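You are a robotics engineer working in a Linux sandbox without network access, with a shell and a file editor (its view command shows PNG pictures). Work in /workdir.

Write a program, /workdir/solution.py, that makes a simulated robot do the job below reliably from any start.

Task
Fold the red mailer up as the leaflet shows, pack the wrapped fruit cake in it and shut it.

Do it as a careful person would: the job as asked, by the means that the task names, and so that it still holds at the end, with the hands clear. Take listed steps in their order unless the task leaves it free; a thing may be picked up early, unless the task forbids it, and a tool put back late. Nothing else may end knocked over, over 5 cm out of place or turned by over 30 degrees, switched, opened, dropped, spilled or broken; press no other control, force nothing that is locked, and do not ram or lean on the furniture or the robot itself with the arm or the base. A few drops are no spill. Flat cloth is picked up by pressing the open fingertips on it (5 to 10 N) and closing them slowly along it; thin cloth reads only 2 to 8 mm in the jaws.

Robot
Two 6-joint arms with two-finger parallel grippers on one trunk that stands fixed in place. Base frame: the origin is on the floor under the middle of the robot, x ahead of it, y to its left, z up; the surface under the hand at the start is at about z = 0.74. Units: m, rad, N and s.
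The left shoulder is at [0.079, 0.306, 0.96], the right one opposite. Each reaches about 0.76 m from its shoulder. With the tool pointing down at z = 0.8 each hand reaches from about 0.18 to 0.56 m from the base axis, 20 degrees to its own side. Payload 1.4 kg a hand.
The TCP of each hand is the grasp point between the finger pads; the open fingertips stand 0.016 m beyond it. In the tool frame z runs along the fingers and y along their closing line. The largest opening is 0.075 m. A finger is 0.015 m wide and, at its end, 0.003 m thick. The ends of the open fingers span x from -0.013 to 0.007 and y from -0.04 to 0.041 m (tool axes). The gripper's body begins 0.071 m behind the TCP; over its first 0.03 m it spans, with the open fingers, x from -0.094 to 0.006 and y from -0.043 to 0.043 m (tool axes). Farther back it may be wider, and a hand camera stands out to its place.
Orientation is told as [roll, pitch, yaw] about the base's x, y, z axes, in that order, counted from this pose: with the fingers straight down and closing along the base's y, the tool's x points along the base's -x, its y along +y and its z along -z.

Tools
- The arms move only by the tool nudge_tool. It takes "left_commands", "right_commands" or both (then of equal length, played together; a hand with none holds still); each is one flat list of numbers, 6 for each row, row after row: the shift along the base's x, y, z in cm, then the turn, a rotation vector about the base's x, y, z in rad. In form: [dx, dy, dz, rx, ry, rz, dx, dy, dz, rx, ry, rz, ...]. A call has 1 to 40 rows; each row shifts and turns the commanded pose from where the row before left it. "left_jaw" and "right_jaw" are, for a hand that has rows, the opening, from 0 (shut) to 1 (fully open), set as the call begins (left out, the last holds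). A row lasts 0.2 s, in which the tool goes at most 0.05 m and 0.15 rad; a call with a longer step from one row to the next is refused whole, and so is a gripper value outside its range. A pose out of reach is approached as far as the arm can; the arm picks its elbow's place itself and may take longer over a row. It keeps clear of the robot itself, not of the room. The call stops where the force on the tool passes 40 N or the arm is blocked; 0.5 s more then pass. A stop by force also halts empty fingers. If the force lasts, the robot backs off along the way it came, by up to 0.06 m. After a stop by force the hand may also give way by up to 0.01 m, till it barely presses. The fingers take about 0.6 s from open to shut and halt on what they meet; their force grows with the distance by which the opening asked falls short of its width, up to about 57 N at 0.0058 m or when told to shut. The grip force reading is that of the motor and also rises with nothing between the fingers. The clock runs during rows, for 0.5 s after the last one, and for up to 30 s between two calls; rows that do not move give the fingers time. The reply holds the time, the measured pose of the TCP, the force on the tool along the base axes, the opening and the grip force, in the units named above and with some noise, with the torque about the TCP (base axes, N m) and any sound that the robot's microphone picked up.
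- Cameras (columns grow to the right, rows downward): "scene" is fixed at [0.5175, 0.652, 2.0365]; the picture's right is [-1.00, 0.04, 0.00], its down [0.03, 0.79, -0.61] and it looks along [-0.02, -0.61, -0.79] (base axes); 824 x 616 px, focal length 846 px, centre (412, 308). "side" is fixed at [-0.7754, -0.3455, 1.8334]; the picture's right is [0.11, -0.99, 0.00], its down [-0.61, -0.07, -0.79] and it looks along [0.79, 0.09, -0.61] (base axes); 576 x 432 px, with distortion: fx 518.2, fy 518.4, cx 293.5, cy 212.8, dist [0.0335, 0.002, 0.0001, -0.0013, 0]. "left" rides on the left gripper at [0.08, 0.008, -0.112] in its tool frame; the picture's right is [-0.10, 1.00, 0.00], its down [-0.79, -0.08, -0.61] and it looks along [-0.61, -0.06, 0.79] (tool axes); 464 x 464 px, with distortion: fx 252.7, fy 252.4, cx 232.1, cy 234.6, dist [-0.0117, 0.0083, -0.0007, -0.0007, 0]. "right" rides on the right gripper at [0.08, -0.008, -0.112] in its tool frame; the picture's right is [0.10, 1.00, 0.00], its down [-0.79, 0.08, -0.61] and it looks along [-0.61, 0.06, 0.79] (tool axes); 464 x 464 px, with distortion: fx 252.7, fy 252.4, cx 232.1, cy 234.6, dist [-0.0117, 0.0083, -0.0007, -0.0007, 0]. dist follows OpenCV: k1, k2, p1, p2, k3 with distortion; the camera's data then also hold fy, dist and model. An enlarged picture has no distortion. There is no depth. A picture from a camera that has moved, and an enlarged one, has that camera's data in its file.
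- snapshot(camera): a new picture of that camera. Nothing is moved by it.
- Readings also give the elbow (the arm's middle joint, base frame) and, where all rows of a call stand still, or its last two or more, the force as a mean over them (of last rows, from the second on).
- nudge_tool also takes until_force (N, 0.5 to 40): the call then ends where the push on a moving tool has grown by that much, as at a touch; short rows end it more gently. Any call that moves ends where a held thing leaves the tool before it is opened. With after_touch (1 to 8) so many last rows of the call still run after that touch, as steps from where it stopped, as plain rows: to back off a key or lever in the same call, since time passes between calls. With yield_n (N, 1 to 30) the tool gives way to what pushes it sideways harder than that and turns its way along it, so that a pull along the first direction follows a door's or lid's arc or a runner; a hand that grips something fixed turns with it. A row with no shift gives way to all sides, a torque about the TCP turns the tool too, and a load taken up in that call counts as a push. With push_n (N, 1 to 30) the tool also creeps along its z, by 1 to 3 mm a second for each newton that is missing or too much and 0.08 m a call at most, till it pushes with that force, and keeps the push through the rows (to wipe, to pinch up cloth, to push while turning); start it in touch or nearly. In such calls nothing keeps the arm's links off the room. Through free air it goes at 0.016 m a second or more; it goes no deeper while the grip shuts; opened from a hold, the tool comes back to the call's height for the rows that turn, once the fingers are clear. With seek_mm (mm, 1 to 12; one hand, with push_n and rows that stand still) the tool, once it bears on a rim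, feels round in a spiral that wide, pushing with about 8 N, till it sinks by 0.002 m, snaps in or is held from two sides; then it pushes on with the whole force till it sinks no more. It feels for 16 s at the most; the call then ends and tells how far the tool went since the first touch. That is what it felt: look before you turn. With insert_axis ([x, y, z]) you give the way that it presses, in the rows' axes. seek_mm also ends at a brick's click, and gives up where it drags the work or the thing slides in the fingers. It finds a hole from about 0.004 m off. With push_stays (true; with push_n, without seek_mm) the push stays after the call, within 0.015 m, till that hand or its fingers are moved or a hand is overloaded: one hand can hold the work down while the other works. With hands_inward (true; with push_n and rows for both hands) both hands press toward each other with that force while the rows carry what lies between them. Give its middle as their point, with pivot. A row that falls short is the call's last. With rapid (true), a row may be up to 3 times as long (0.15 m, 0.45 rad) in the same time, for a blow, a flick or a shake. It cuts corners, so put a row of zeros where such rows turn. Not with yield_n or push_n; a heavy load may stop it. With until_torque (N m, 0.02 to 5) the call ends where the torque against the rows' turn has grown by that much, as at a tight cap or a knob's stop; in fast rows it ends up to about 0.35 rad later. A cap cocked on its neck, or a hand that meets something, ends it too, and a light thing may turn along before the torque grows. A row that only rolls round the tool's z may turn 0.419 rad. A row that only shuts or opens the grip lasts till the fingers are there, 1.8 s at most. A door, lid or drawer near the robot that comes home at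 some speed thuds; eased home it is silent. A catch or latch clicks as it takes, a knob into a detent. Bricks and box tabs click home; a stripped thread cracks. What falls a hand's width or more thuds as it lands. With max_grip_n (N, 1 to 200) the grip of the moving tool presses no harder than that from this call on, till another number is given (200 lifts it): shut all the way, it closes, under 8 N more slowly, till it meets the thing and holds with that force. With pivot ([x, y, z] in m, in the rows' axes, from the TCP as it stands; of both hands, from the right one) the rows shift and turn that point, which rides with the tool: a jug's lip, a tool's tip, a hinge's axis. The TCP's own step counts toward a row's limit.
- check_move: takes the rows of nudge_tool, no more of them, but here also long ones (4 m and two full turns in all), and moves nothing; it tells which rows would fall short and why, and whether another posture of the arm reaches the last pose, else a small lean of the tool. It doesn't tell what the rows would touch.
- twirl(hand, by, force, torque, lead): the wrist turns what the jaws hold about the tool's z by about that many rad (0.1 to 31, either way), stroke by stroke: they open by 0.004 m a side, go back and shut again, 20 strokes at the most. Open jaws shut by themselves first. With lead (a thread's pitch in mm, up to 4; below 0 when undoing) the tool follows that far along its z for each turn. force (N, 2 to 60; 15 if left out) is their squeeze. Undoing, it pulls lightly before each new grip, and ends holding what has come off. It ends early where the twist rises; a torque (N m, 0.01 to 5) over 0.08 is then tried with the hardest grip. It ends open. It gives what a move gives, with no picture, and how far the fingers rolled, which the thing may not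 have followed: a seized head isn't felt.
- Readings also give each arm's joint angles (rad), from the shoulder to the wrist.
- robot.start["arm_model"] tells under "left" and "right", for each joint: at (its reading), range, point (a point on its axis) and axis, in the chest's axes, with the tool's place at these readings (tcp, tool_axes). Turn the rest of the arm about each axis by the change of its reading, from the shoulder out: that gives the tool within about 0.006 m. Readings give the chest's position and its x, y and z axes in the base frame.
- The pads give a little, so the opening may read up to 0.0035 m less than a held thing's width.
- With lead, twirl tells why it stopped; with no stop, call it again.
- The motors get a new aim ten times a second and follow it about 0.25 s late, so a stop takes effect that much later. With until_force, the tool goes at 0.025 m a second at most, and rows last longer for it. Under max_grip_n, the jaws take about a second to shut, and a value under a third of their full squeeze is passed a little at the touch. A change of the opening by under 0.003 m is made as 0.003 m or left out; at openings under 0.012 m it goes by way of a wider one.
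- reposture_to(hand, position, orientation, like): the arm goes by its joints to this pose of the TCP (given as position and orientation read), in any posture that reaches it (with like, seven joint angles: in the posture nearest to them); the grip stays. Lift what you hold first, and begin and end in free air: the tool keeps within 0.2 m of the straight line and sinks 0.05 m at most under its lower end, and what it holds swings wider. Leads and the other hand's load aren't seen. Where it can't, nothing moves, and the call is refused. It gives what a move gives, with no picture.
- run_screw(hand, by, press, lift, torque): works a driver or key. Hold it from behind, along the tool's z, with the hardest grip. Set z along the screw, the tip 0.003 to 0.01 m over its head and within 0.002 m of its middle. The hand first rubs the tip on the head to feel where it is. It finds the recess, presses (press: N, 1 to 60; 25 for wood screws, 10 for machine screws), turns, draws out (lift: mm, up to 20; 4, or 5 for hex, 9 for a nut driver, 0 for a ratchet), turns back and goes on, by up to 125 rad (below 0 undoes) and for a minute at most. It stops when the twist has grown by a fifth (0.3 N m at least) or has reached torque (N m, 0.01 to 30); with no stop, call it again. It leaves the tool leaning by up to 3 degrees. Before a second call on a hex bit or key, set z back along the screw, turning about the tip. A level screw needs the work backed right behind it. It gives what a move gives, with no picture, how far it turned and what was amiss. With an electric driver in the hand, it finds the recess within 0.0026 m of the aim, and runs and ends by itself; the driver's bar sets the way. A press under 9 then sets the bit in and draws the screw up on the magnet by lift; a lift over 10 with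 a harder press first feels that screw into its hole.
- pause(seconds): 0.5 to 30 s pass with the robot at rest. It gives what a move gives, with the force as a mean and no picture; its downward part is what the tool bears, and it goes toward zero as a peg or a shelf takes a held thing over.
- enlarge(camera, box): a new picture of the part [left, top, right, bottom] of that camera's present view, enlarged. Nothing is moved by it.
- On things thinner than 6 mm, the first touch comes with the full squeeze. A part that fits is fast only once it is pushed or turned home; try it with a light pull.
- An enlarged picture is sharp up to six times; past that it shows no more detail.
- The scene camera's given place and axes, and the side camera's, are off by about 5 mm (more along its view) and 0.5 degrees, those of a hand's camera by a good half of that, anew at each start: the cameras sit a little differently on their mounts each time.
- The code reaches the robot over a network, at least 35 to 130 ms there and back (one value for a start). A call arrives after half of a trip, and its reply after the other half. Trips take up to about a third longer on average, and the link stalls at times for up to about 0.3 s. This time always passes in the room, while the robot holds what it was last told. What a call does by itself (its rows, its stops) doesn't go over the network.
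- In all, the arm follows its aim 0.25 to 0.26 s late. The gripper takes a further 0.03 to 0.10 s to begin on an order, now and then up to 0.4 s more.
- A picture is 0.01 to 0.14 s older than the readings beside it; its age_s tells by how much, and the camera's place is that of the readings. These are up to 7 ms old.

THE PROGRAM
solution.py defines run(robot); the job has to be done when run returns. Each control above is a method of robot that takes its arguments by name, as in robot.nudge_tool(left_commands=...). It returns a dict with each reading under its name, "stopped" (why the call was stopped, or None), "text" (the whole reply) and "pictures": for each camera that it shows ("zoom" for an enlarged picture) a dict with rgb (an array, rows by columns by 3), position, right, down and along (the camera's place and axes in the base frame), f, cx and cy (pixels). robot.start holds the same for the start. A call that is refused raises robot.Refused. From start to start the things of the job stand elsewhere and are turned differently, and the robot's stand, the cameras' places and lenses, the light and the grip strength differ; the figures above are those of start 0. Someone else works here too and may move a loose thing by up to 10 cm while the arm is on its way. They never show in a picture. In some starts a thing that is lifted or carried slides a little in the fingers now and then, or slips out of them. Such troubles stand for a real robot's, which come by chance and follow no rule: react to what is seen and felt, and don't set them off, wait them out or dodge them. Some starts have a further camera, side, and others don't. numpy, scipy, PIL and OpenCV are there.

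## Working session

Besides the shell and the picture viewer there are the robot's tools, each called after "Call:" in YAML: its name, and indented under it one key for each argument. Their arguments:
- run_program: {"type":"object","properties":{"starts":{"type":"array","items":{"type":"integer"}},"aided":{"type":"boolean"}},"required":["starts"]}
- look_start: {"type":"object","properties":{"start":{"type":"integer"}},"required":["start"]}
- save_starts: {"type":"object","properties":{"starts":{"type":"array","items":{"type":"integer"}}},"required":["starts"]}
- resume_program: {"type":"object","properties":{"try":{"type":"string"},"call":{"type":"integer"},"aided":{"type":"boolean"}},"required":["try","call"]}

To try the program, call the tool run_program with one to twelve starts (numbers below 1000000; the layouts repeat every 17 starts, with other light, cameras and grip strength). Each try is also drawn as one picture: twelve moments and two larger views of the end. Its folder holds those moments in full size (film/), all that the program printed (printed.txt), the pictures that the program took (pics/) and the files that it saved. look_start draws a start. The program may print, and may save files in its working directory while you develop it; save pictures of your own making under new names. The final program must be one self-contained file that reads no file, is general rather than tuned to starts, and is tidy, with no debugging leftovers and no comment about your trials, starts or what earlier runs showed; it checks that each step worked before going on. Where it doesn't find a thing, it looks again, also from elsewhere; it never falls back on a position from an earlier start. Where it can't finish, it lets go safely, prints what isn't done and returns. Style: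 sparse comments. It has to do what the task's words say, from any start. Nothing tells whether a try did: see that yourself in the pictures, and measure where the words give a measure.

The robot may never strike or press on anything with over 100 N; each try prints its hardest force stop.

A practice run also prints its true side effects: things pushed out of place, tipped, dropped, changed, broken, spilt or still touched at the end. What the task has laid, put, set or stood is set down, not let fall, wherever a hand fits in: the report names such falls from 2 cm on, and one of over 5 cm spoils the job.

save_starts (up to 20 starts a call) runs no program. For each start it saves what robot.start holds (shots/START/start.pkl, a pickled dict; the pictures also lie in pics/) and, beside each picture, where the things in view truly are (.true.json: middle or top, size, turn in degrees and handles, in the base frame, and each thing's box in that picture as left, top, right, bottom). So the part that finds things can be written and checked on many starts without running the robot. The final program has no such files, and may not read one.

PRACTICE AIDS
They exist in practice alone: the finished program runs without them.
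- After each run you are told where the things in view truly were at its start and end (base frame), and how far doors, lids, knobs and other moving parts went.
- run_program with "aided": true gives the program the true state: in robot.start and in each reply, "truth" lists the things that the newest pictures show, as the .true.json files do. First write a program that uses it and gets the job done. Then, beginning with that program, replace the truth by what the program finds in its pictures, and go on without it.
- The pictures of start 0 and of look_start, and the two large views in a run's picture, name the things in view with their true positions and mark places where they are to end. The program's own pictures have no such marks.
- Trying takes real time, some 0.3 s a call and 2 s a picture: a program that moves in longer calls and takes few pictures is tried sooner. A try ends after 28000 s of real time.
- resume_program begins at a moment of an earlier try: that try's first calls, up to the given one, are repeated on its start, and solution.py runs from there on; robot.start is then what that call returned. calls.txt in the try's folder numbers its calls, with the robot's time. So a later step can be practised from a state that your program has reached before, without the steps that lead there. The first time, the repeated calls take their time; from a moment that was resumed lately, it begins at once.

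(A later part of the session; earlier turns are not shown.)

Call:
run_program:
  starts: [4,5,11,12,7,0]
  aided: true

```text
start 4: the program ran to its end; ended at 304 s after 217 calls; force stops 0; side effects: none; picture: runs/076_start4/film.png
truly, at the start (base frame, m): red mailer middle [0.393, -0.225, 0.741], turned -137.0 degrees; wrapped fruit cake middle [0.688, -0.159, 0.759], turned 73.0 degrees; red mailer inside top [0.395, -0.228, 0.743], turned -137.0 degrees; red mailer right back ear middle [0.358, -0.383, 0.741], turned to 0.0 degrees (shut 90.0, open 0.0); red mailer right outer wall middle [0.29, -0.321, 0.741], turned to 0.0 degrees (shut 90.0, open 0.0); red mailer right wall top middle [0.265, -0.344, 0.741], turned to 0.0 degrees (shut 90.0, open 0.0); red mailer back wall middle [0.456, -0.294, 0.741], turned to -0.0 degrees (shut 90.0, open 0.0); red mailer right inner wall middle [0.239, -0.368, 0.741], turned to 0.0 degrees (shut 90.0, open 0.0); red mailer right front ear middle [0.233, -0.248, 0.741], turned to -0.0 degrees (shut 90.0, open 0.0); red mailer right lid wing middle [0.431, -0.443, 0.741], turned to 0.0 degrees (shut 90.0, open 0.0); red mailer front wall middle [0.33, -0.157, 0.741], turned to 0.0 degrees (shut 90.0, open 0.0); red mailer lid middle [0.518, -0.36, 0.741], turned to -0.0 degrees (shut 90.0, open 0.0); red mailer left back ear middle [0.552, -0.202, 0.741], turned to 0.0 degrees (shut 90.0, open 0.0); red mailer left outer wall middle [0.495, -0.13, 0.741], turned to 0.0 degrees (shut 90.0, open 0.0); red mailer tuck flap middle [0.578, -0.425, 0.741], turned to -0.0 degrees (shut 90.0, open 0.0); red mailer left lid wing middle [0.607, -0.279, 0.741], turned to 0.0 degrees (shut 90.0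, open 0.0)
truly, at the end (base frame, m): red mailer middle [0.393, -0.225, 0.741], turned -137.0 degrees; wrapped fruit cake middle [0.642, -0.136, 0.759], turned 45.0 degrees; red mailer inside top [0.395, -0.228, 0.743], turned -137.0 degrees; red mailer back wall middle [0.456, -0.294, 0.741], turned to -0.0 degrees (shut 90.0, open 0.0); red mailer right back ear middle [0.358, -0.383, 0.741], turned to 0.0 degrees (shut 90.0, open 0.0); red mailer right outer wall middle [0.29, -0.321, 0.741], turned to 0.0 degrees (shut 90.0, open 0.0); red mailer left front ear middle [0.427, -0.068, 0.741], turned to -0.0 degrees (shut 90.0, open 0.0); red mailer right wall top middle [0.265, -0.344, 0.741], turned to 0.0 degrees (shut 90.0, open 0.0); red mailer right lid wing middle [0.431, -0.443, 0.741], turned to 0.0 degrees (shut 90.0, open 0.0); red mailer lid middle [0.518, -0.36, 0.741], turned to -0.0 degrees (shut 90.0, open 0.0); red mailer right inner wall middle [0.239, -0.368, 0.741], turned to 0.0 degrees (shut 90.0, open 0.0); red mailer left inner wall middle [0.546, -0.083, 0.741], turned to 0.0 degrees (shut 90.0, open 0.0); red mailer front wall middle [0.33, -0.157, 0.741], turned to 0.0 degrees (shut 90.0, open 0.0); red mailer left wall top middle [0.521, -0.106, 0.741], turned to 0.0 degrees (shut 90.0, open 0.0); red mailer right front ear middle [0.233, -0.248, 0.741], turned to -0.0 degrees (shut 90.0, open 0.0); red mailer left outer wall middle [0.495, -0.13, 0.741], turned to 0.0 degrees (shut 90.0, open 0.0)
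truly, parts that move: red mailer right back ear turns from 90 (shut) to 0 (open) degrees: 0 at the start, 0 to 0 on the way, 0 at the end; red mailer right outer wall turns from 90 (shut) to 0 (open) degrees: 0 at the start, 0 to 0 on the way, 0 at the end; red mailer right wall top turns from 90 (shut) to 0 (open) degrees: 0 at the start, 0 to 0 on the way, 0 at the end; red mailer back wall turns from 90 (shut) to 0 (open) degrees: -0 at the start, -0 to -0 on the way, -0 at the end; red mailer right inner wall turns from 90 (shut) to 0 (open) degrees: 0 at the start, 0 to 0 on the way, 0 at the end; red mailer right front ear turns from 90 (shut) to 0 (open) degrees: -0 at the start, -0 to -0 on the way, -0 at the end; red mailer right lid wing turns from 90 (shut) to 0 (open) degrees: 0 at the start, 0 to 0 on the way, 0 at the end; red mailer front wall turns from 90 (shut) to 0 (open) degrees: 0 at the start, 0 to 0 on the way, 0 at the end
Trying again: the cake was not where it had been #48
Trying again: the cake was not where it had been #64
Trying again: the cake was not where it had been #80
Trying again: the cake was not where it had been #96
Trying again: the cake was not where it had been #112
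Trying again: the cake was not where it had been #128
Trying again: the cake was not where it had been #144
Trying again: the cake was not where it had been #160
Trying again: the cake was not where it had been #176
Trying again: the cake was not where it had been #192
Trying again: the cake was not where it had been #208
GAVE UP the mailer and the cake could not be put in place #217

start 5: the program ran to its end; ended at 1088 s after 536 calls; force stops 0; side effects: none; picture: runs/076_start5/film.png
truly, at the start (base frame, m): red mailer middle [0.3, -0.205, 0.741], turned -136.0 degrees; wrapped fruit cake middle [0.687, 0.044, 0.759], turned -79.0 degrees; red mailer inside top [0.303, -0.208, 0.743], turned -136.0 degrees; red mailer right outer wall middle [0.199, -0.302, 0.741], turned to 0.0 degrees (shut 90.0, open 0.0); red mailer right back ear middle [0.268, -0.363, 0.741], turned to 0.0 degrees (shut 90.0, open 0.0); red mailer back wall middle [0.365, -0.273, 0.741], turned to -0.0 degrees (shut 90.0, open 0.0); red mailer right wall top middle [0.174, -0.326, 0.741], turned to 0.0 degrees (shut 90.0, open 0.0); red mailer right front ear middle [0.141, -0.23, 0.741], turned to -0.0 degrees (shut 90.0, open 0.0); red mailer right inner wall middle [0.149, -0.349, 0.741], turned to 0.0 degrees (shut 90.0, open 0.0); red mailer front wall middle [0.236, -0.138, 0.741], turned to 0.0 degrees (shut 90.0, open 0.0); red mailer right lid wing middle [0.341, -0.422, 0.741], turned to 0.0 degrees (shut 90.0, open 0.0); red mailer lid middle [0.428, -0.339, 0.741], turned to -0.0 degrees (shut 90.0, open 0.0); red mailer left back ear middle [0.46, -0.18, 0.741], turned to 0.0 degrees (shut 90.0, open 0.0); red mailer left outer wall middle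 [0.402, -0.109, 0.741], turned to 0.0 degrees (shut 90.0, open 0.0); red mailer left front ear middle [0.333, -0.047, 0.741], turned to -0.0 degrees (shut 90.0, open 0.0); red mailer left lid wing middle [0.516, -0.256, 0.741], turned to 0.0 degrees (shut 90.0, open 0.0)
truly, at the end (base frame, m): red mailer middle [0.398, -0.064, 0.741], turned -90.0 degrees; wrapped fruit cake middle [0.399, -0.06, 0.762], turned -90.0 degrees; red mailer inside top [0.402, -0.064, 0.743], turned -90.0 degrees; red mailer right wall top middle [0.398, -0.169, 0.804], turned to 93.0 degrees (shut 90.0, open 0.0); red mailer left wall top middle [0.399, 0.041, 0.804], turned to 92.8 degrees (shut 90.0, open 0.0); red mailer right outer wall middle [0.398, -0.172, 0.773], turned to 89.6 degrees (shut 90.0, open 0.0); red mailer right lid wing middle [0.399, -0.16, 0.779], turned to 92.6 degrees (shut 90.0, open 0.0); red mailer left outer wall middle [0.399, 0.045, 0.773], turned to 89.6 degrees (shut 90.0, open 0.0); red mailer left lid wing middle [0.399, 0.033, 0.779], turned to 90.5 degrees (shut 90.0, open 0.0); red mailer right back ear middle [0.431, -0.169, 0.771], turned to 89.6 degrees (shut 90.0, open 0.0); red mailer right inner wall middle [0.398, -0.165, 0.773], turned to 86.3 degrees (shut 90.0, open 0.0); red mailer left back ear middle [0.432, 0.041, 0.771], turned to 89.6 degrees (shut 90.0, open 0.0); red mailer left inner wall middle [0.399, 0.038, 0.773], turned to 86.5 degrees (shut 90.0, open 0.0); red mailer left front ear middle [0.364, 0.041, 0.772], turned to 89.5 degrees (shut 90.0, open 0.0); red mailer lid middle [0.399, -0.064, 0.802], turned to 91.5 degrees (shut 90.0, open 0.0); red mailer back wall middle [0.459, -0.064, 0.773], turned to 90.7 degrees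 (shut 90.0, open 0.0)
truly, parts that move: red mailer right outer wall turns from 90 (shut) to 0 (open) degrees: 0 at the start, -0.2 to 90.4 on the way, 89.6 at the end; red mailer right back ear turns from 90 (shut) to 0 (open) degrees: 0 at the start, -29.9 to 155.3 on the way, 89.6 at the end; red mailer back wall turns from 90 (shut) to 0 (open) degrees: -0 at the start, -0 to 148.5 on the way, 90.7 at the end; red mailer right wall top turns from 90 (shut) to 0 (open) degrees: 0 at the start, -0.7 to 99.3 on the way, 93 at the end; red mailer right front ear turns from 90 (shut) to 0 (open) degrees: -0 at the start, -8.7 to 158.8 on the way, 89.5 at the end; red mailer right inner wall turns from 90 (shut) to 0 (open) degrees: 0 at the start, 0 to 97.9 on the way, 86.3 at the end; red mailer front wall turns from 90 (shut) to 0 (open) degrees: 0 at the start, 0 to 139 on the way, 89.6 at the end; red mailer right lid wing turns from 90 (shut) to 0 (open) degrees: 0 at the start, -0.5 to 156.3 on the way, 92.6 at the end
Trying again: the cake was not found #56
Trying again: the cake was not found #92
DONE #536

start 11: the program ran to its end; ended at 964 s after 485 calls; force stops 2, the hardest at 40 N; side effects: none; picture: runs/076_start11/film.png
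truly, at the start (base frame, m): red mailer middle [0.434, -0.155, 0.741], turned -118.0 degrees; wrapped fruit cake middle [0.615, 0.187, 0.759], turned 133.0 degrees; red mailer inside top [0.437, -0.157, 0.743], turned -118.0 degrees; red mailer right front ear middle [0.291, -0.23, 0.741], turned to -0.0 degrees (shut 90.0, open 0.0); red mailer right outer wall middle [0.369, -0.279, 0.741], turned to 0.0 degrees (shut 90.0, open 0.0); red mailer right wall top middle [0.353, -0.31, 0.741], turned to 0.0 degrees (shut 90.0, open 0.0); red mailer front wall middle [0.352, -0.112, 0.741], turned to 0.0 degrees (shut 90.0, open 0.0); red mailer right inner wall middle [0.337, -0.341, 0.741], turned to 0.0 degrees (shut 90.0, open 0.0); egg box middle [0.43, 0.6, 0.895], turned -90.0 degrees; red mailer right back ear middle [0.454, -0.315, 0.741], turned to 0.0 degrees (shut 90.0, open 0.0); red mailer back wall middle [0.516, -0.198, 0.741], turned to -0.0 degrees (shut 90.0, open 0.0); red mailer left front ear middle [0.414, 0.005, 0.741], turned to -0.0 degrees (shut 90.0, open 0.0); red mailer left outer wall middle [0.499, -0.031, 0.741], turned to 0.0 degrees (shut 90.0, open 0.0); red mailer right lid wing middle [0.542, -0.348, 0.741], turned to 0.0 degrees (shut 90.0, open 0.0); red mailer lid middle [0.597, -0.241, 0.741], turned to -0.0 degrees (shut 90.0, open 0.0); red mailer left back ear middle [0.576, -0.08, 0.741], turned to 0.0 degrees (shut 90.0, open 0.0)
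truly, at the end (base frame, m): red mailer middle [0.391, 0.013, 0.742], turned -85.0 degrees; wrapped fruit cake middle [0.63, 0.091, 0.759], turned 161.0 degrees; red mailer inside top [0.395, 0.013, 0.743], turned -85.0 degrees; red mailer left lid wing middle [0.462, 0.139, 0.864], turned to 0.9 degrees (shut 90.0, open 0.0); red mailer right lid wing middle [0.483, -0.101, 0.864], turned to 0.3 degrees (shut 90.0, open 0.0); red mailer tuck flap middle [0.487, 0.021, 0.949], turned to 0.1 degrees (shut 90.0, open 0.0); red mailer left inner wall middle [0.375, 0.206, 0.795], turned to 0.1 degrees (shut 90.0, open 0.0); red mailer lid middle [0.473, 0.019, 0.863], turned to 0.6 degrees (shut 90.0, open 0.0); red mailer left wall top middle [0.377, 0.177, 0.776], turned to -0.1 degrees (shut 90.0, open 0.0); red mailer left back ear middle [0.422, 0.123, 0.776], turned to 85.2 degrees (shut 90.0, open 0.0); red mailer right back ear middle [0.439, -0.088, 0.776], turned to 91.4 degrees (shut 90.0, open 0.0); red mailer left front ear middle [0.338, 0.113, 0.779], turned to 90.3 degrees (shut 90.0, open 0.0); red mailer right front ear middle [0.337, -0.124, 0.772], turned to 11.2 degrees (shut 90.0, open 0.0); red mailer left outer wall middle [0.38, 0.147, 0.758], turned to 31.7 degrees (shut 90.0, open 0.0); red mailer right inner wall middle [0.409, -0.196, 0.743], turned to 1.1 degrees (shut 90.0, open 0.0); red mailer right wall top middle [0.406, -0.162, 0.742], turned to 1.0 degrees (shut 90.0, open 0.0)
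truly, parts that move: red mailer right front ear turns from 90 (shut) to 0 (open) degrees: -0 at the start, -29 to 16 on the way, 11.2 at the end; red mailer right outer wall turns from 90 (shut) to 0 (open) degrees: 0 at the start, -1.3 to 3 on the way, -0 at the end; red mailer right wall top turns from 90 (shut) to 0 (open) degrees: 0 at the start, -0.7 to 11.9 on the way, 1 at the end; red mailer front wall turns from 90 (shut) to 0 (open) degrees: 0 at the start, -0.1 to 147.3 on the way, 72.2 at the end; red mailer right inner wall turns from 90 (shut) to 0 (open) degrees: 0 at the start, 0 to 4 on the way, 1.1 at the end; red mailer right back ear turns from 90 (shut) to 0 (open) degrees: 0 at the start, -29 to 154 on the way, 91.4 at the end; red mailer back wall turns from 90 (shut) to 0 (open) degrees: -0 at the start, -0 to 148.3 on the way, 80.2 at the end; red mailer left front ear turns from 90 (shut) to 0 (open) degrees: -0 at the start, -29 to 153.4 on the way, 90.3 at the end
Trying again: stopped in row 9 (right hand): the force on the tool passed its limit at 40 N (the readings are from after the stop); the commanded pose #52
Trying again: stopped in row 8 (right hand): the force on the tool passed its limit at 40 N (the readings are from after the stop); the commanded pose #69
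Trying again: the front wall is not in the fingers #240
GAVE UP a side wall would not stay folded #485

start 12: the program ran to its end; ended at 289 s after 212 calls; force stops 0; side effects: none; picture: runs/076_start12/film.png
truly, at the start (base frame, m): red mailer middle [0.383, 0.039, 0.741], turned -141.0 degrees; wrapped fruit cake middle [0.694, 0.006, 0.759], turned -96.0 degrees; red mailer inside top [0.386, 0.036, 0.743], turned -141.0 degrees; red mailer right back ear middle [0.337, -0.115, 0.741], turned to 0.0 degrees (shut 90.0, open 0.0); red mailer right outer wall middle [0.274, -0.048, 0.741], turned to 0.0 degrees (shut 90.0, open 0.0); red mailer right wall top middle [0.247, -0.07, 0.741], turned to 0.0 degrees (shut 90.0, open 0.0); red mailer right inner wall middle [0.22, -0.092, 0.741], turned to 0.0 degrees (shut 90.0, open 0.0); red mailer right lid wing middle [0.405, -0.181, 0.741], turned to 0.0 degrees (shut 90.0, open 0.0); red mailer back wall middle [0.441, -0.034, 0.741], turned to -0.0 degrees (shut 90.0, open 0.0); red mailer right front ear middle [0.223, 0.028, 0.741], turned to -0.0 degrees (shut 90.0, open 0.0); red mailer front wall middle [0.325, 0.112, 0.741], turned to 0.0 degrees (shut 90.0, open 0.0); red mailer lid middle [0.498, -0.105, 0.741], turned to -0.0 degrees (shut 90.0, open 0.0); red mailer left front ear middle [0.429, 0.193, 0.741], turned to -0.0 degrees (shut 90.0, open 0.0); red mailer tuck flap middle [0.553, -0.174, 0.741], turned to -0.0 degrees (shut 90.0, open 0.0); red mailer left outer wall middle [0.493, 0.126, 0.741], turned to 0.0 degrees (shut 90.0, open 0.0); red mailer left back ear middle [0.544, 0.05, 0.741], turned to 0.0 degrees (shut 90.0, open 0.0)
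truly, at the end (base frame, m): red mailer middle [0.369, 0.037, 0.741], turned -146.0 degrees; wrapped fruit cake middle [0.638, -0.039, 0.759], turned -52.0 degrees; red mailer inside top [0.371, 0.033, 0.743], turned -146.0 degrees; red mailer left front ear middle [0.427, 0.187, 0.742], turned to 0.0 degrees (shut 90.0, open 0.0); red mailer right lid wing middle [0.373, -0.184, 0.742], turned to 0.0 degrees (shut 90.0, open 0.0); red mailer right back ear middle [0.31, -0.113, 0.742], turned to 0.0 degrees (shut 90.0, open 0.0); red mailer lid middle [0.472, -0.116, 0.742], turned to 0.0 degrees (shut 90.0, open 0.0); red mailer back wall middle [0.421, -0.04, 0.741], turned to -0.0 degrees (shut 90.0, open 0.0); red mailer left outer wall middle [0.485, 0.115, 0.742], turned to 0.0 degrees (shut 90.0, open 0.0); red mailer left wall top middle [0.514, 0.135, 0.742], turned to -0.0 degrees (shut 90.0, open 0.0); red mailer left inner wall middle [0.542, 0.154, 0.742], turned to -0.0 degrees (shut 90.0, open 0.0); red mailer front wall middle [0.317, 0.114, 0.741], turned to -0.0 degrees (shut 90.0, open 0.0); red mailer right outer wall middle [0.253, -0.041, 0.742], turned to 0.0 degrees (shut 90.0, open 0.0); red mailer tuck flap middle [0.521, -0.189, 0.742], turned to 0.0 degrees (shut 90.0, open 0.0); red mailer right wall top middle [0.224, -0.061, 0.742], turned to -0.0 degrees (shut 90.0, open 0.0); red mailer right inner wall middle [0.195, -0.08, 0.742], turned to -0.0 degrees (shut 90.0, open 0.0)
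truly, parts that move: red mailer right back ear turns from 90 (shut) to 0 (open) degrees: 0 at the start, 0 to 0 on the way, 0 at the end; red mailer right outer wall turns from 90 (shut) to 0 (open) degrees: 0 at the start, 0 to 0 on the way, 0 at the end; red mailer right wall top turns from 90 (shut) to 0 (open) degrees: 0 at the start, 0 to 0 on the way, -0 at the end; red mailer right inner wall turns from 90 (shut) to 0 (open) degrees: 0 at the start, 0 to 0 on the way, -0 at the end; red mailer right lid wing turns from 90 (shut) to 0 (open) degrees: 0 at the start, 0 to 0 on the way, 0 at the end; red mailer back wall turns from 90 (shut) to 0 (open) degrees: -0 at the start, -0 to -0 on the way, -0 at the end; red mailer right front ear turns from 90 (shut) to 0 (open) degrees: -0 at the start, -0 to -0 on the way, 0 at the end; red mailer front wall turns from 90 (shut) to 0 (open) degrees: 0 at the start, 0 to 0 on the way, -0 at the end
Trying again: the cake was not where it had been #59
Trying again: the cake was not where it had been #75
Trying again: the cake was not where it had been #91
Trying again: the cake was not where it had been #107
Trying again: the cake was not where it had been #123
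Trying again: the cake was not where it had been #139
Trying again: the cake was not where it had been #155
Trying again: the cake was not where it had been #171
Trying again: the cake was not where it had been #187
Trying again: the cake was not where it had been #203
GAVE UP the mailer and the cake could not be put in place #212

start 7: the program ran to its end; ended at 256 s after 160 calls; force stops 0; side effects: none; picture: runs/076_start7/film.png
truly, at the start (base frame, m): red mailer middle [0.331, -0.106, 0.741], turned -167.0 degrees; wrapped fruit cake middle [0.541, 0.062, 0.759], turned 173.0 degrees; red mailer inside top [0.332, -0.109, 0.743], turned -167.0 degrees; red mailer back wall middle [0.352, -0.196, 0.741], turned to -0.0 degrees (shut 90.0, open 0.0); red mailer right back ear middle [0.222, -0.224, 0.741], turned to 0.0 degrees (shut 90.0, open 0.0); red mailer right outer wall middle [0.194, -0.137, 0.741], turned to 0.0 degrees (shut 90.0, open 0.0); red mailer right wall top middle [0.16, -0.145, 0.741], turned to 0.0 degrees (shut 90.0, open 0.0); red mailer lid middle [0.372, -0.285, 0.741], turned to -0.0 degrees (shut 90.0, open 0.0); red mailer front wall middle [0.31, -0.015, 0.741], turned to 0.0 degrees (shut 90.0, open 0.0); red mailer right lid wing middle [0.255, -0.313, 0.741], turned to 0.0 degrees (shut 90.0, open 0.0); red mailer right front ear middle [0.181, -0.046, 0.741], turned to -0.0 degrees (shut 90.0, open 0.0); red mailer right inner wall middle [0.127, -0.152, 0.741], turned to 0.0 degrees (shut 90.0, open 0.0); red mailer left back ear middle [0.48, -0.165, 0.741], turned to 0.0 degrees (shut 90.0, open 0.0); red mailer left outer wall middle [0.467, -0.074, 0.741], turned to 0.0 degrees (shut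 90.0, open 0.0); red mailer left lid wing middle [0.49, -0.259, 0.741], turned to 0.0 degrees (shut 90.0, open 0.0); red mailer tuck flap middle [0.392, -0.371, 0.741], turned to -0.0 degrees (shut 90.0, open 0.0)
truly, at the end (base frame, m): red mailer middle [0.331, -0.106, 0.741], turned -167.0 degrees; wrapped fruit cake middle [0.541, 0.062, 0.759], turned 173.0 degrees; red mailer inside top [0.332, -0.109, 0.743], turned -167.0 degrees; red mailer lid middle [0.372, -0.285, 0.741], turned to -0.0 degrees (shut 90.0, open 0.0); red mailer left front ear middle [0.439, 0.013, 0.741], turned to -0.0 degrees (shut 90.0, open 0.0); red mailer tuck flap middle [0.392, -0.371, 0.741], turned to -0.0 degrees (shut 90.0, open 0.0); red mailer back wall middle [0.352, -0.196, 0.741], turned to -0.0 degrees (shut 90.0, open 0.0); red mailer right lid wing middle [0.255, -0.313, 0.741], turned to 0.0 degrees (shut 90.0, open 0.0); red mailer left lid wing middle [0.49, -0.259, 0.741], turned to 0.0 degrees (shut 90.0, open 0.0); red mailer front wall middle [0.31, -0.015, 0.741], turned to 0.0 degrees (shut 90.0, open 0.0); red mailer left outer wall middle [0.467, -0.074, 0.741], turned to 0.0 degrees (shut 90.0, open 0.0); red mailer left wall top middle [0.501, -0.066, 0.741], turned to 0.0 degrees (shut 90.0, open 0.0); red mailer right back ear middle [0.222, -0.224, 0.741], turned to 0.0 degrees (shut 90.0, open 0.0); red mailer left inner wall middle [0.535, -0.059, 0.741], turned to 0.0 degrees (shut 90.0, open 0.0); red mailer left back ear middle [0.48, -0.165, 0.741], turned to 0.0 degrees (shut 90.0, open 0.0); red mailer right outer wall middle [0.194, -0.137, 0.741], turned to 0.0 degrees (shut 90.0, open 0.0)
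truly, parts that move: red mailer back wall turns from 90 (shut) to 0 (open) degrees: -0 at the start, -0 to -0 on the way, -0 at the end; red mailer right back ear turns from 90 (shut) to 0 (open) degrees: 0 at the start, 0 to 0 on the way, 0 at the end; red mailer right outer wall turns from 90 (shut) to 0 (open) degrees: 0 at the start, 0 to 0 on the way, 0 at the end; red mailer right wall top turns from 90 (shut) to 0 (open) degrees: 0 at the start, 0 to 0 on the way, 0 at the end; red mailer lid turns from 90 (shut) to 0 (open) degrees: -0 at the start, -0 to -0 on the way, -0 at the end; red mailer front wall turns from 90 (shut) to 0 (open) degrees: 0 at the start, 0 to 0 on the way, 0 at the end; red mailer right lid wing turns from 90 (shut) to 0 (open) degrees: 0 at the start, 0 to 0 on the way, 0 at the end; red mailer right front ear turns from 90 (shut) to 0 (open) degrees: -0 at the start, -0 to -0 on the way, -0 at the end
Trying again: an arm fell short of its aim #29
Trying again: an arm fell short of its aim #40
Trying again: an arm fell short of its aim #51
Trying again: an arm fell short of its aim #62
Trying again: an arm fell short of its aim #73
Trying again: an arm fell short of its aim #84
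Trying again: an arm fell short of its aim #95
Trying again: an arm fell short of its aim #106
Trying again: an arm fell short of its aim #117
Trying again: an arm fell short of its aim #128
Trying again: an arm fell short of its aim #139
Trying again: an arm fell short of its aim #150
GAVE UP the mailer and the cake could not be put in place #160

start 0: the program ran to its end; ended at 361 s after 231 calls; force stops 1, the hardest at 40 N; side effects: none; picture: runs/076_start0/film.png
truly, at the start (base frame, m): red mailer middle [0.43, -0.214, 0.741], turned -108.0 degrees; wrapped fruit cake middle [0.595, 0.074, 0.759], turned 165.0 degrees; red mailer inside top [0.434, -0.215, 0.743], turned -108.0 degrees; red mailer front wall middle [0.342, -0.185, 0.741], turned to 0.0 degrees (shut 90.0, open 0.0); red mailer right front ear middle [0.302, -0.311, 0.741], turned to -0.0 degrees (shut 90.0, open 0.0); red mailer right outer wall middle [0.387, -0.347, 0.741], turned to 0.0 degrees (shut 90.0, open 0.0); red mailer right wall top middle [0.376, -0.38, 0.741], turned to 0.0 degrees (shut 90.0, open 0.0); red mailer right inner wall middle [0.365, -0.413, 0.741], turned to 0.0 degrees (shut 90.0, open 0.0); red mailer left front ear middle [0.384, -0.06, 0.741], turned to -0.0 degrees (shut 90.0, open 0.0); red mailer back wall middle [0.519, -0.243, 0.741], turned to -0.0 degrees (shut 90.0, open 0.0); red mailer right back ear middle [0.476, -0.368, 0.741], turned to 0.0 degrees (shut 90.0, open 0.0); red mailer left outer wall middle [0.474, -0.081, 0.741], turned to 0.0 degrees (shut 90.0, open 0.0); red mailer left wall top middle [0.485, -0.048, 0.741], turned to 0.0 degrees (shut 90.0, open 0.0); red mailer left back ear middle [0.559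, -0.117, 0.741], turned to 0.0 degrees (shut 90.0, open 0.0); red mailer left inner wall middle [0.495, -0.015, 0.741], turned to 0.0 degrees (shut 90.0, open 0.0); red mailer lid middle [0.606, -0.271, 0.741], turned to -0.0 degrees (shut 90.0, open 0.0)
truly, at the end (base frame, m): red mailer middle [0.379, -0.089, 0.742], turned -115.0 degrees; wrapped fruit cake middle [0.65, 0.226, 0.759], turned 173.0 degrees; red mailer inside top [0.383, -0.091, 0.743], turned -115.0 degrees; red mailer right back ear middle [0.406, -0.248, 0.742], turned to 0.0 degrees (shut 90.0, open 0.0); red mailer left wall top middle [0.453, 0.069, 0.742], turned to -0.2 degrees (shut 90.0, open 0.0); red mailer right wall top middle [0.305, -0.248, 0.742], turned to -0.4 degrees (shut 90.0, open 0.0); red mailer left inner wall middle [0.468, 0.1, 0.742], turned to 0.1 degrees (shut 90.0, open 0.0); red mailer right outer wall middle [0.319, -0.216, 0.742], turned to 0.0 degrees (shut 90.0, open 0.0); red mailer right inner wall middle [0.29, -0.279, 0.742], turned to 0.3 degrees (shut 90.0, open 0.0); red mailer left outer wall middle [0.439, 0.037, 0.742], turned to 0.0 degrees (shut 90.0, open 0.0); red mailer left front ear middle [0.352, 0.069, 0.742], turned to 0.0 degrees (shut 90.0, open 0.0); red mailer right lid wing middle [0.496, -0.277, 0.742], turned to 0.0 degrees (shut 90.0, open 0.0); red mailer left back ear middle [0.518, -0.009, 0.742], turned to 0.2 degrees (shut 90.0, open 0.0); red mailer right front ear middle [0.24, -0.17, 0.742], turned to 0.0 degrees (shut 90.0, open 0.0); red mailer back wall middle [0.463, -0.129, 0.742], turned to -0.0 degrees (shut 90.0, open 0.0); red mailer front wall middle [0.295, -0.05, 0.742], turned to 0.0 degrees (shut 90.0, open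 0.0)
truly, parts that move: red mailer front wall turns from 90 (shut) to 0 (open) degrees: 0 at the start, 0 to 0.1 on the way, 0 at the end; red mailer right front ear turns from 90 (shut) to 0 (open) degrees: -0 at the start, -0 to -0 on the way, 0 at the end; red mailer right outer wall turns from 90 (shut) to 0 (open) degrees: 0 at the start, -0.1 to 0 on the way, 0 at the end; red mailer right wall top turns from 90 (shut) to 0 (open) degrees: 0 at the start, -0.4 to 0 on the way, -0.4 at the end; red mailer right inner wall turns from 90 (shut) to 0 (open) degrees: 0 at the start, 0 to 0.4 on the way, 0.3 at the end; red mailer left front ear turns from 90 (shut) to 0 (open) degrees: -0 at the start, -0 to -0 on the way, 0 at the end; red mailer back wall turns from 90 (shut) to 0 (open) degrees: -0 at the start, -0 to -0 on the way, -0 at the end; red mailer right back ear turns from 90 (shut) to 0 (open) degrees: 0 at the start, 0 to 0 on the way, 0 at the end
Trying again: stopped in row 11 (right hand): the force on the tool passed its limit at 40 N (the readings are from after the stop); the commanded pos #52
Trying again: an arm fell short of its aim #69
Trying again: an arm fell short of its aim #86
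Trying again: an arm fell short of its aim #103
Trying again: an arm fell short of its aim #120
Trying again: an arm fell short of its aim #137
Trying again: an arm fell short of its aim #154
Trying again: an arm fell short of its aim #171
Trying again: an arm fell short of its aim #188
Trying again: an arm fell short of its aim #205
Trying again: an arm fell short of its aim #222
GAVE UP the mailer and the cake could not be put in place #231
```

```bash
cd /workdir; ls -la --time-style=full-iso runs/076*/log.txt
```

```text
-rw-r--r-- 1 agent agent 10096 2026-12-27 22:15:49.622638024 +0000 runs/076_start0/log.txt
-rw-r--r-- 1 agent agent 12021 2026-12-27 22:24:26.308589126 +0000 runs/076_start11/log.txt
-rw-r--r-- 1 agent agent  3383 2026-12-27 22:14:59.578697340 +0000 runs/076_start12/log.txt
-rw-r--r-- 1 agent agent  3409 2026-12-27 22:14:56.245658816 +0000 runs/076_start4/log.txt
-rw-r--r-- 1 agent agent 13396 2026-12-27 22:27:18.711299178 +0000 runs/076_start5/log.txt
-rw-r--r-- 1 agent agent  5382 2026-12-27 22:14:17.963759005 +0000 runs/076_start7/log.txt
```

```bash
cd /workdir && for s in 7 0; do echo == $s; head -32 runs/076_start$s/log.txt | cut -c1-330 | head -$([ $s = 7 ] && echo 8 || echo 32); done; echo == 4;  head -16 runs/076_start4/log.txt | cut -c1-200; echo == 12; head -22 runs/076_start12/log.txt | cut -c1-200; echo == 5; head -30 runs/076_start5/log.txt | cut -c1-200
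```

```text
== 7
cal 3/6 [332.4 -94.8 -76.7] true [ 331. -106.  -77.] rms 0.45
cal 6/11 [331.7 -97.9 -76.9] true [ 331. -106.  -77.] rms 0.64
   cake ('[543 72 -6]', (8, 971, 1344), '[1.5 1.4 0.5]')
room -45.0 94 [356 66 -30] [392 -24 0] [392 -24 0]
> park_cake #28 t45
   TROUBLE None an arm fell short of its aim r[-75 -129 194] e[0 0 0] F[-2 -1 0] w75.0 box[-191 -192 -70]/0 cake[-1 -2 180]/0 <right hand out of reach, approached as far as the arm can: row 8 (row 8: the arm would meet the other arm; short by 0.007 m and 0.035 rad)>
Trying again: an arm fell short of its aim
look #39 bad 0.001 [332 -99 -77] err [-0.1 -0.7 0.2]
== 0
cal 4/6 [430.4 -213.5 -17.9] true [ 430. -214.  -18.] rms 0.58
cal 8/10 [435.8 -211.3 -17.9] true [ 430. -214.  -18.] rms 0.60
   cake ('[599 77 -15]', (7, 1221, 1372), '[-0.7 0.5 -0.6]')
room -45.0 202 [377 -69 -26] [395 -60 0] [395 -60 0]
> park_cake #28 t45
   cake ('[601 77 -15]', (1, 78, 106), '[1.1 0.1 0.0]')
   shifted l[13 162 34] e[-1 1 2] F[-4 0 -3] w55.0 box[-86 -321 -3]/0 cake[14 161 -172]/1
   left cake l[-12 157 110] e[1 -1 0] F[4 1 0] w74.9
look #44 bad 0.000 [436 -211 -18] err [0.3 -0.1 0.3]
   cake ('[651 224 -7]', (2, 130, 214), '[-3.5 -5.2 0.2]')
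> slide #44 t72
   touch l[498 -13 4] e[-1 0 2] F[0 0 3] w0.0
   press l[498 -11 1] e[-1 2 -2] F[-1 1 13] w0.0
   touch r[373 -410 5] e[-1 0 3] F[0 0 9] w0.0
   press r[371 -410 4] e[-2 0 0] F[1 0 16] w0.0
   TROUBLE dragged stopped in row 11 (right hand): the force on the tool passed its limit at 40 N (the readings are from after the stop); the commanded pose is now the measured one l[488 70 4] e[0 0 0] F[0 0 0] w0.0 r[327 -310 5] e[0 0 0] F[1 0 2] w0.0 box[410 -137 -22]/0
Trying again: stopped in row 11 (right hand): the force on the tool passed its limit at 40 N (the readings are from after the stop); the commanded pose is now the measured one
look #61 bad 0.000 [409 -139 -22] err [-0.2 -1.3 0.2]
   cake ('[652 224 -7]', (2, 129, 221), '[-3.1 -5.0 -0.4]')
> slide #61 t102
   touch l[486 56 5] e[0 2 3] F[-3 2 1] w0.0
   press l[485 58 1] e[-1 3 -2] F[1 0 12] w0.0
   touch r[333 -332 4] e[0 0 3] F[0 0 4] w0.0
   press r[333 -332 4] e[0 0 1] F[0 0 8] w0.0
   TROUBLE dragged an arm fell short of its aim l[473 115 2] e[0 0 0] F[1 -5 8] w0.0 r[294 -263 4] e[0 0 0] F[3 -1 5] w0.0 box[391 -92 -25]/0 <right hand out of reach, approached as far as the arm can: row 6 (row 6: the arm would meet the robot's body; short by 0.009 m and 0.0 rad)>
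Trying again: an arm fell short of its aim
   TROUBLE None an arm fell short of its aim r[293 -262 4] e[0 0 0] F[2 -1 4] w0.0 <right hand out of reach, approached as far as the arm can: row 1 (row 1: the arm would meet the robot's body; short by 0.014 m and 0.0 rad)>
look #78 bad 0.000 [386 -91 -25] err [-1.3 -0.8 0.1]
   cake ('[650 227 -11]', (2, 143, 257), '[-4.4 -2.5 -3.8]')
> slide #78 t129
   touch l[475 98 4] e[1 0 3] F[0 0 2] w0.0 box[388 -90 -25]/0
   press l[473 98 2] e[-1 1 -1] F[1 1 11] w0.0
== 4
cal 4/6 [393.0 -218.7 -46.5] true [ 393. -225.  -47.] rms 0.52
cal 8/10 [394.9 -224.9 -47.4] true [ 393. -225.  -47.] rms 0.67
   cake ('[691 -161 73]', (10, 1203, 1564), '[0.4 0.4 0.6]')
room -45.0 254 [371 -147 -28] [413 -108 2] [413 -108 2]
> park_cake #28 t47
   raked r[-29 28 36] e[3 -9 4] F[0 -2 1] w0.0 box[-147 265 -121]/0 cake[9 50 -28]/0
   cake ('[643 -139 45]', (2, 254, 413), '[-1.4 -0.9 0.7]')
look #41 bad 0.000 [394 -226 -47] err [-0.5 -1.4 -0.0]
   cake ('[643 -139 45]', (3, 376, 545), '[-1.6 -1.2 0.8]')
> park_cake #41 t70
   cake None
   cake ('[644 -137 46]', (2, 248, 400), '[-0.6 0.6 0.9]')
Trying again: the cake was not where it had been
look #57 bad 0.000 [395 -226 -47] err [-0.3 -1.4 0.0]
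   cake ('[644 -140 45]', (4, 471, 708), '[-0.2 -1.8 0.5]')
> park_cake #57 t91
== 12
cal 5/6 [385.4 36.7 -51.8] true [383.  39. -51.] rms 0.48
cal 7/8 [383.3 40.2 -51.2] true [383.  39. -51.] rms 0.55
   cake ('[692 8 84]', (11, 1661, 1716), '[-2.5 2.2 0.3]')
room -45.0 151 [374 0 -26] [425 57 -4] [425 57 -4]
> park_cake #26 t41
   raked l[42 67 20] e[0 1 -2] F[-2 -3 -1] w0.0 box[0 310 -135]/0 cake[-33 11 -163]/0
   cake ('[676 -21 100]', (2, 232, 299), '[-0.5 2.6 -0.3]')
look #39 bad 0.000 [384 40 -51] err [1.0 0.2 -0.1]
   cake ('[676 -21 100]', (3, 377, 440), '[-1.3 2.8 -0.5]')
> park_cake #39 t65
   raked l[39 25 37] e[-1 -7 5] F[-1 -2 1] w0.0 box[114 291 -157]/0 cake[-10 41 -154]/0
   cake ('[638 -36 -53]', (2, 239, 276), '[-0.0 2.3 -0.4]')
look #52 bad 0.000 [370 38 -56] err [0.8 -0.1 0.3]
   cake ('[638 -36 -53]', (3, 359, 420), '[-0.5 2.4 -0.3]')
> park_cake #52 t88
   cake None
   cake ('[638 -36 -52]', (2, 222, 267), '[-0.2 3.1 -0.2]')
Trying again: the cake was not where it had been
look #68 bad 0.000 [369 38 -56] err [0.1 -0.4 0.3]
   cake ('[636 -36 -53]', (4, 487, 526), '[-1.6 2.4 -0.6]')
> park_cake #68 t108
   cake None
== 5
cal 2/6 [311.4 -196.9 -45.8] true [ 300. -205.  -46.] rms 0.44
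cal 8/12 [310.1 -188.7 -44.8] true [ 300. -205.  -46.] rms 1.08
   cake ('[692 73 101]', (4, 447, 648), '[0.5 5.1 -0.8]')
room -43.0 201 [374 -60 -26] [392 -48 0] [392 -48 0]
> park_cake #28 t46
   raked l[32 25 41] e[-4 -8 9] F[0 -1 3] w0.0 box[-182 426 -146]/0 cake[-6 3 -179]/0
   cake None
   cake None
   cake None
Trying again: the cake was not found
look #64 bad 0.000 [310 -189 -45] err [-0.2 -0.1 0.3]
   cake ('[678 67 102]', (1, 156, 156), '[-12.7 -0.7 -0.3]')
> park_cake #64 t107
   raked l[33 28 38] e[-2 -6 6] F[1 0 2] w0.0 cake[-12 38 -152]/0
   cake None
   cake None
   cake None
Trying again: the cake was not found
look #100 bad 0.000 [309 -189 -45] err [-0.6 -0.6 0.2]
   cake ('[632 47 131]', (1, 190, 190), '[-11.6 -0.7 -0.4]')
> park_cake #100 t168
   cake ('[638 52 131]', (1, 103, 115), '[-5.3 4.6 0.1]')
   cake ('[640 55 132]', (1, 99, 107), '[-3.5 7.3 0.4]')
   shifted l[126 -133 32] e[0 1 0] F[-2 -1 -3] w55.0 cake[109 -138 -138]/1
   left cake l[145 -116 107] e[-1 0 -3] F[-2 -1 -1] w75.0 cake[111 -137 -138]/0
look #118 bad 0.000 [310 -190 -45] err [-0.1 -1.2 0.2]
   cake ('[657 225 174]', (1, 42, 53), '[-11.4 -4.2 0.8]')
> slide #118 t200
   touch l[455 -42 4] e[-1 0 2] F[-1 -1 4] w0.0
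   press l[454 -41 2] e[-2 1 -2] F[0 0 14] w0.0
```

```bash
cd /workdir && grep -v "^   cake\|grip " runs/076_start11/log.txt | cut -c1-260 | head -125
```

```text
cal 4/6 [433.7 -165.5 -29.7] true [ 434. -155.  -28.] rms 0.73
cal 8/10 [435.6 -167.5 -29.4] true [ 434. -155.  -28.] rms 0.65
room -1.5 308 [407 42 -2] [389 -9 2] [389 -9 2]
> park_cake #28 t46
   shifted l[-151 55 30] e[-2 -1 -2] F[1 1 -4] w55.1 box[129 -366 20]/0 cake[-154 48 -128]/1
   left cake l[-166 34 109] e[0 0 -1] F[0 0 0] w74.9 cake[-155 45 -128]/0
look #44 bad 0.000 [436 -167 -29] err [0.1 0.0 0.0]
> slide #44 t74
   touch l[537 14 5] e[-1 0 3] F[-2 0 3] w0.0
   press l[537 15 3] e[-1 1 0] F[-1 0 14] w0.0
   touch r[333 -349 4] e[-1 0 2] F[-1 0 9] w0.0
   press r[332 -349 3] e[-2 -1 0] F[0 0 16] w0.0
   TROUBLE dragged stopped in row 9 (right hand): the force on the tool passed its limit at 40 N (the readings are from after the stop); the commanded pose is now the measured one l[522 65 5] e[0 0 0] F[-2 2 3] w0.0 r[347 -310 4] e[0 0 0] F[-1 1 2] w0.0 box[43
Trying again: stopped in row 9 (right hand): the force on the tool passed its limit at 40 N (the readings are from after the stop); the commanded pose is now the measured one
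look #61 bad 0.000 [434 -133 -25] err [0.9 -0.3 -0.4]
> slide #61 t104
   touch l[521 57 5] e[0 1 4] F[-1 0 2] w0.0
   press l[521 58 3] e[-1 2 0] F[-2 0 10] w0.0
   touch r[346 -319 4] e[-1 2 2] F[-2 0 9] w0.0
   press r[346 -322 4] e[-1 0 0] F[0 0 14] w0.0
   TROUBLE dragged stopped in row 8 (right hand): the force on the tool passed its limit at 40 N (the readings are from after the stop); the commanded pose is now the measured one l[505 109 6] e[0 0 0] F[0 0 1] w0.0 r[361 -278 5] e[0 0 0] F[1 0 2] w0.0 box[431
Trying again: stopped in row 8 (right hand): the force on the tool passed its limit at 40 N (the readings are from after the stop); the commanded pose is now the measured one
look #78 bad 0.000 [432 -91 -20] err [0.8 -0.5 -0.9]
> slide #78 t133
   touch l[505 104 5] e[1 0 4] F[-2 2 2] w0.0
   press l[503 104 3] e[-1 0 0] F[0 0 16] w0.0
   touch r[361 -284 4] e[0 2 3] F[-2 0 11] w0.0
   press r[360 -285 4] e[0 1 0] F[-1 0 13] w0.0
   dragged l[424 246 4] e[9 -4 0] F[3 -4 8] w0.0 r[388 -186 3] e[-11 -20 0] F[-3 -7 20] w0.0 box[420 2 -9]/0
look #94 bad 0.000 [420 7 -9] err [0.4 1.5 0.2] Lw=5(0)
> slide #94 t160
   touch l[453 211 4] e[0 -1 3] F[-1 1 4] w0.0 box[420 5 -9]/0
   press l[454 212 4] e[0 0 0] F[-2 0 13] w0.0
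   touch r[387 -197 5] e[1 1 3] F[-1 -1 7] w0.0
   press r[387 -199 5] e[0 0 1] F[0 0 13] w0.0
   dragged l[427 244 4] e[13 -6 0] F[4 -3 8] w0.0 r[392 -177 4] e[-8 -11 0] F[-3 -6 18] w0.0 box[414 22 -6]/0
look #110 bad 0.000 [415 25 -6] err [0.7 1.7 -0.7] Lw=5(0)
> slide #110 t186
   touch l[438 230 5] e[1 -2 3] F[0 0 3] w0.0
   press l[437 230 3] e[0 -2 0] F[-2 1 11] w0.0
   touch r[393 -180 5] e[0 2 3] F[-2 -1 10] w0.0
   press r[392 -181 4] e[-1 1 0] F[0 0 16] w0.0
   dragged l[425 244 4] e[11 -6 0] F[4 -3 9] w0.0 r[395 -171 4] e[-5 -5 1] F[-2 -5 17] w0.0 box[411 30 -4]/0
look #126 bad 0.000 [412 32 -5] err [0.5 1.1 -0.3]
> slide #126 t211
   touch l[430 238 4] e[1 -2 3] F[-1 0 5] w0.0
   press l[429 239 4] e[1 0 0] F[0 2 14] w0.0
   touch r[394 -173 5] e[0 2 3] F[0 1 8] w0.0
   press r[394 -174 4] e[-1 1 0] F[-1 -1 16] w0.0
   dragged l[423 245 3] e[9 -5 0] F[4 -3 8] w0.0 r[394 -169 4] e[-6 -3 1] F[-3 -4 15] w0.0 box[410 32 -4]/0
look #142 bad 0.000 [411 34 -4] err [1.1 1.8 0.2] Lw=5(0)
cal 15/16 [435.8 -167.3 -29.5] [410.0 33.5 -4.2] true [403.  44.  -3.] rms 0.74
room -1.5 308 [407 42 -2] [389 -9 2] [389 -9 2]
look #184 bad 0.000 [411 33 -4] err [0.7 -0.4 -0.0]
> fold_front_wall 1 160 #184 t299
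   touch r[20 17 4] e[0 2 3] F[0 -1 5] w0.0
   press r[18 13 -3] e[-2 -2 -4] F[0 -2 24] w0.0
   edge l[-122 80 -19] e[1 2 1] F[-10 1 6] w0.0
   arc l[-25 80 29] e[-10 2 5] F[-5 2 17] w0.0 Rfe=-17 fr=143 Lfe=-17
   off l[-77 76 50] e[1 -2 1] F[1 0 0] w0.0 Rfe=-13 fr=88 Lfe=-13
   front done l[-76 76 111] e[1 -2 1] F[0 0 0] w0.0 r[19 17 108] e[-1 2 -2] F[-1 0 0] w0.0
look #201 bad 0.004 [412 33 -4] err [0.8 -1.4 -0.2] fr=89(87) Lfe=2(-13) Rfe=1(-13)
> slide #201 t343
   carried l[-85 -11 27] e[1 0 2] F[-1 1 0] w2.3 box[-18 -41 7]/0
   let go l[-87 -1 99] e[1 -3 0] F[0 -2 -1] w28.1
look #215 bad 0.003 [392 -7 2] err [0.4 -0.8 -0.8] Lfe=3(-13) Rfe=1(-13)
> break_back_crease 1 #215 t364
   touch r[95 -53 5] e[0 2 3] F[-2 -1 4] w0.0 box[2 1 1]/0
   press r[89 -58 -4] e[-6 -3 -6] F[-4 -1 26] w0.0
   swung l[18 49 134] e[2 -1 -1] F[-6 3 -3] w2.3 box[35 3 0]/62 Ro=2 fr=48 ba=62
   eased l[-30 48 93] e[2 -2 0] F[1 0 0] w2.3 box[13 2 0]/33 fr=76 ba=33
   released r[85 -130 147] e[0 0 -3] F[0 0 -1] w0.0
   lowered l[-60 49 27] e[2 -1 2] F[1 -1 0] w2.3 box[2 3 0]/0 fr=88 ba=29
   let go l[-63 80 95] e[1 -2 2] F[0 -1 -1] w28.5 box[-22 15 -1]/29 fr=81
look #237 bad 0.087 [396 11 0] err [26.6 3.7 -0.8] fr=70(81) ba=-11(28) Lfe=-2(-13) Rfe=0(-13)
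> slide #237 t408
Trying again: the front wall is not in the fingers
look #248 bad 0.084 [404 0 -8] err [0.6 -0.8 -0.1] fr=74(82) ba=-7(28) Lfe=-5(-13) Rfe=-2(-13)
> break_back_crease 1 #248 t428
   touch r[97 -55 5] e[2 0 3] F[1 0 2] w0.0 box[-1 0 0]/0 Ro=0 fr=73 ba=1
   press r[92 -60 -2] e[-3 -5 -5] F[-3 -1 26] w0.0
   swung l[11 50 136] e[0 0 0] F[-5 2 -4] w2.3 box[33 1 0]/63 Ro=2 fr=33 ba=62
   eased l[-38 51 94] e[0 1 0] F[1 -1 0] w2.3 box[10 1 0]/34 fr=62 ba=33
   released r[85 -131 145] e[0 -1 -5] F[1 1 -1] w0.0
   lowered l[-68 50 25] e[0 0 1] F[1 -1 0] w2.3 box[0 1 0]/0 fr=74 ba=29
   let go l[-87 82 90] e[0 0 0] F[0 0 0] w28.1 fr=72
look #270 bad 0.000 [405 0 -9] err [0.6 -0.7 -0.4] fr=73(72) ba=27(29) Lfe=-5(-13) Rfe=-4(-13)
> crease_back_wall 1 150 #270 t473
   touch r[-2 -206 1] e[-2 -1 1] F[0 -1 11] w0.0 Ro=0
   press r[-4 -208 -1] e[-4 -3 -2] F[2 1 27] w0.0
   under l[281 64 65] e[8 9 6] F[7 5 1] w0.0 box[0 1 0]/2
   arc l[-49 57 141] e[-11 2 2] F[0 0 2] w0.0 box[0 1 0]/0 ba=125 li=8
   slid l[26 54 48] e[-12 -1 1] F[-2 1 4] w0.0 ba=131 li=2
   pressed l[17 54 38] e[-2 -1 7] F[1 -1 19] w0.0 Rbe=-8 ba=142 Lbe=-8
   off l[117 54 196] e[-2 -1 1] F[-3 0 0] w0.0 box[-3 0 1]/0 Rbe=-13 ba=88 Lbe=-13
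look #290 bad 0.001 [403 0 -8] err [0.4 -1.1 -0.9] ba=87(88) Lfe=-4(-13) Lbe=-13(-13) Rfe=-4(-13) Rbe=-14(-13)
> fold_ear 1 1 160 #290 t528
   touch r[0 -205 1] e[0 0 1] F[-1 -1 12] w0.0
   press r[-3 -207 -1] e[-3 -2 -1] F[2 0 28] w0.0
   at ear l[100 148 14] e[0 0 1] F[1 0 1] w0.0
   ear l[49 74 36] e[3 1 2] F[-2 1 1] w0.0 ba=69 Lbe=145
   off l[-3 173 71] e[0 -1 1] F[1 1 -1] w0.0 Lbe=86
look #306 bad 0.001 [403 0 -8] err [0.7 -0.4 -1.0] ba=69(69) Lfe=-3(-13) Lbe=89(86) Rfe=-5(-13)
> fold_ear -1 1 160 #306 t571
   touch l[-12 62 4] e[-2 0 2] F[0 0 1] w0.0
   press l[-13 62 2] e[-3 0 -2] F[0 1 14] w0.0
   at ear r[102 -148 10] e[-1 0 -1] F[0 0 0] w0.0
   ear r[57 -75 37] e[0 -2 -1] F[-2 -2 2] w0.0 Rbe=154 ba=62
   off r[7 -173 78] e[1 1 -2] F[1 0 -1] w0.0 Rbe=92 ba=65
look #322 bad 0.002 [403 1 -8] err [0.8 0.3 -1.0] ba=65(65) Lfe=-3(-13) Rbe=93(92)
> fold_ear 1 1 155 #322 t615
   touch r[-1 -206 1] e[-1 -1 1] F[0 -2 11] w0.0
   press r[-3 -208 -1] e[-3 -3 -2] F[2 0 29] w0.0
   at ear l[-105 140 34] e[1 -1 3] F[0 0 1] w0.0
   ear l[-58 75 41] e[-4 0 0] F[2 0 0] w0.0 fr=63 Lfe=153
   off l[-50 131 118] e[0 -1 0] F[1 -1 -1] w0.0 Lfe=91
look #338 bad 0.001 [403 1 -8] err [0.6 0.0 -0.9] fr=63(63) Lfe=91(91)
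> fold_ear -1 1 155 #338 t660
   touch l[-12 63 4] e[-2 1 2] F[1 1 1] w0.0
   press l[-12 62 2] e[-2 0 -1] F[0 0 11] w0.0 Rfe=-11 fr=66
   at ear r[-110 -142 29] e[-1 -1 0] F[0 0 1] w0.0
   ear r[-70 -87 35] e[-11 -13 -6] F[-1 -4 4] w0.0 box[3 3 3]/0 Rfe=16 fr=92 ba=66
   off r[-59 -132 116] e[-3 0 -4] F[0 -2 -1] w0.0 box[9 4 6]/0 Rfe=11 fr=72
look #354 bad 0.002 [413 2 -2] err [0.6 -1.6 -0.2] fr=72(72) Rfe=83(11)
> crease_side 1 #354 t705
```

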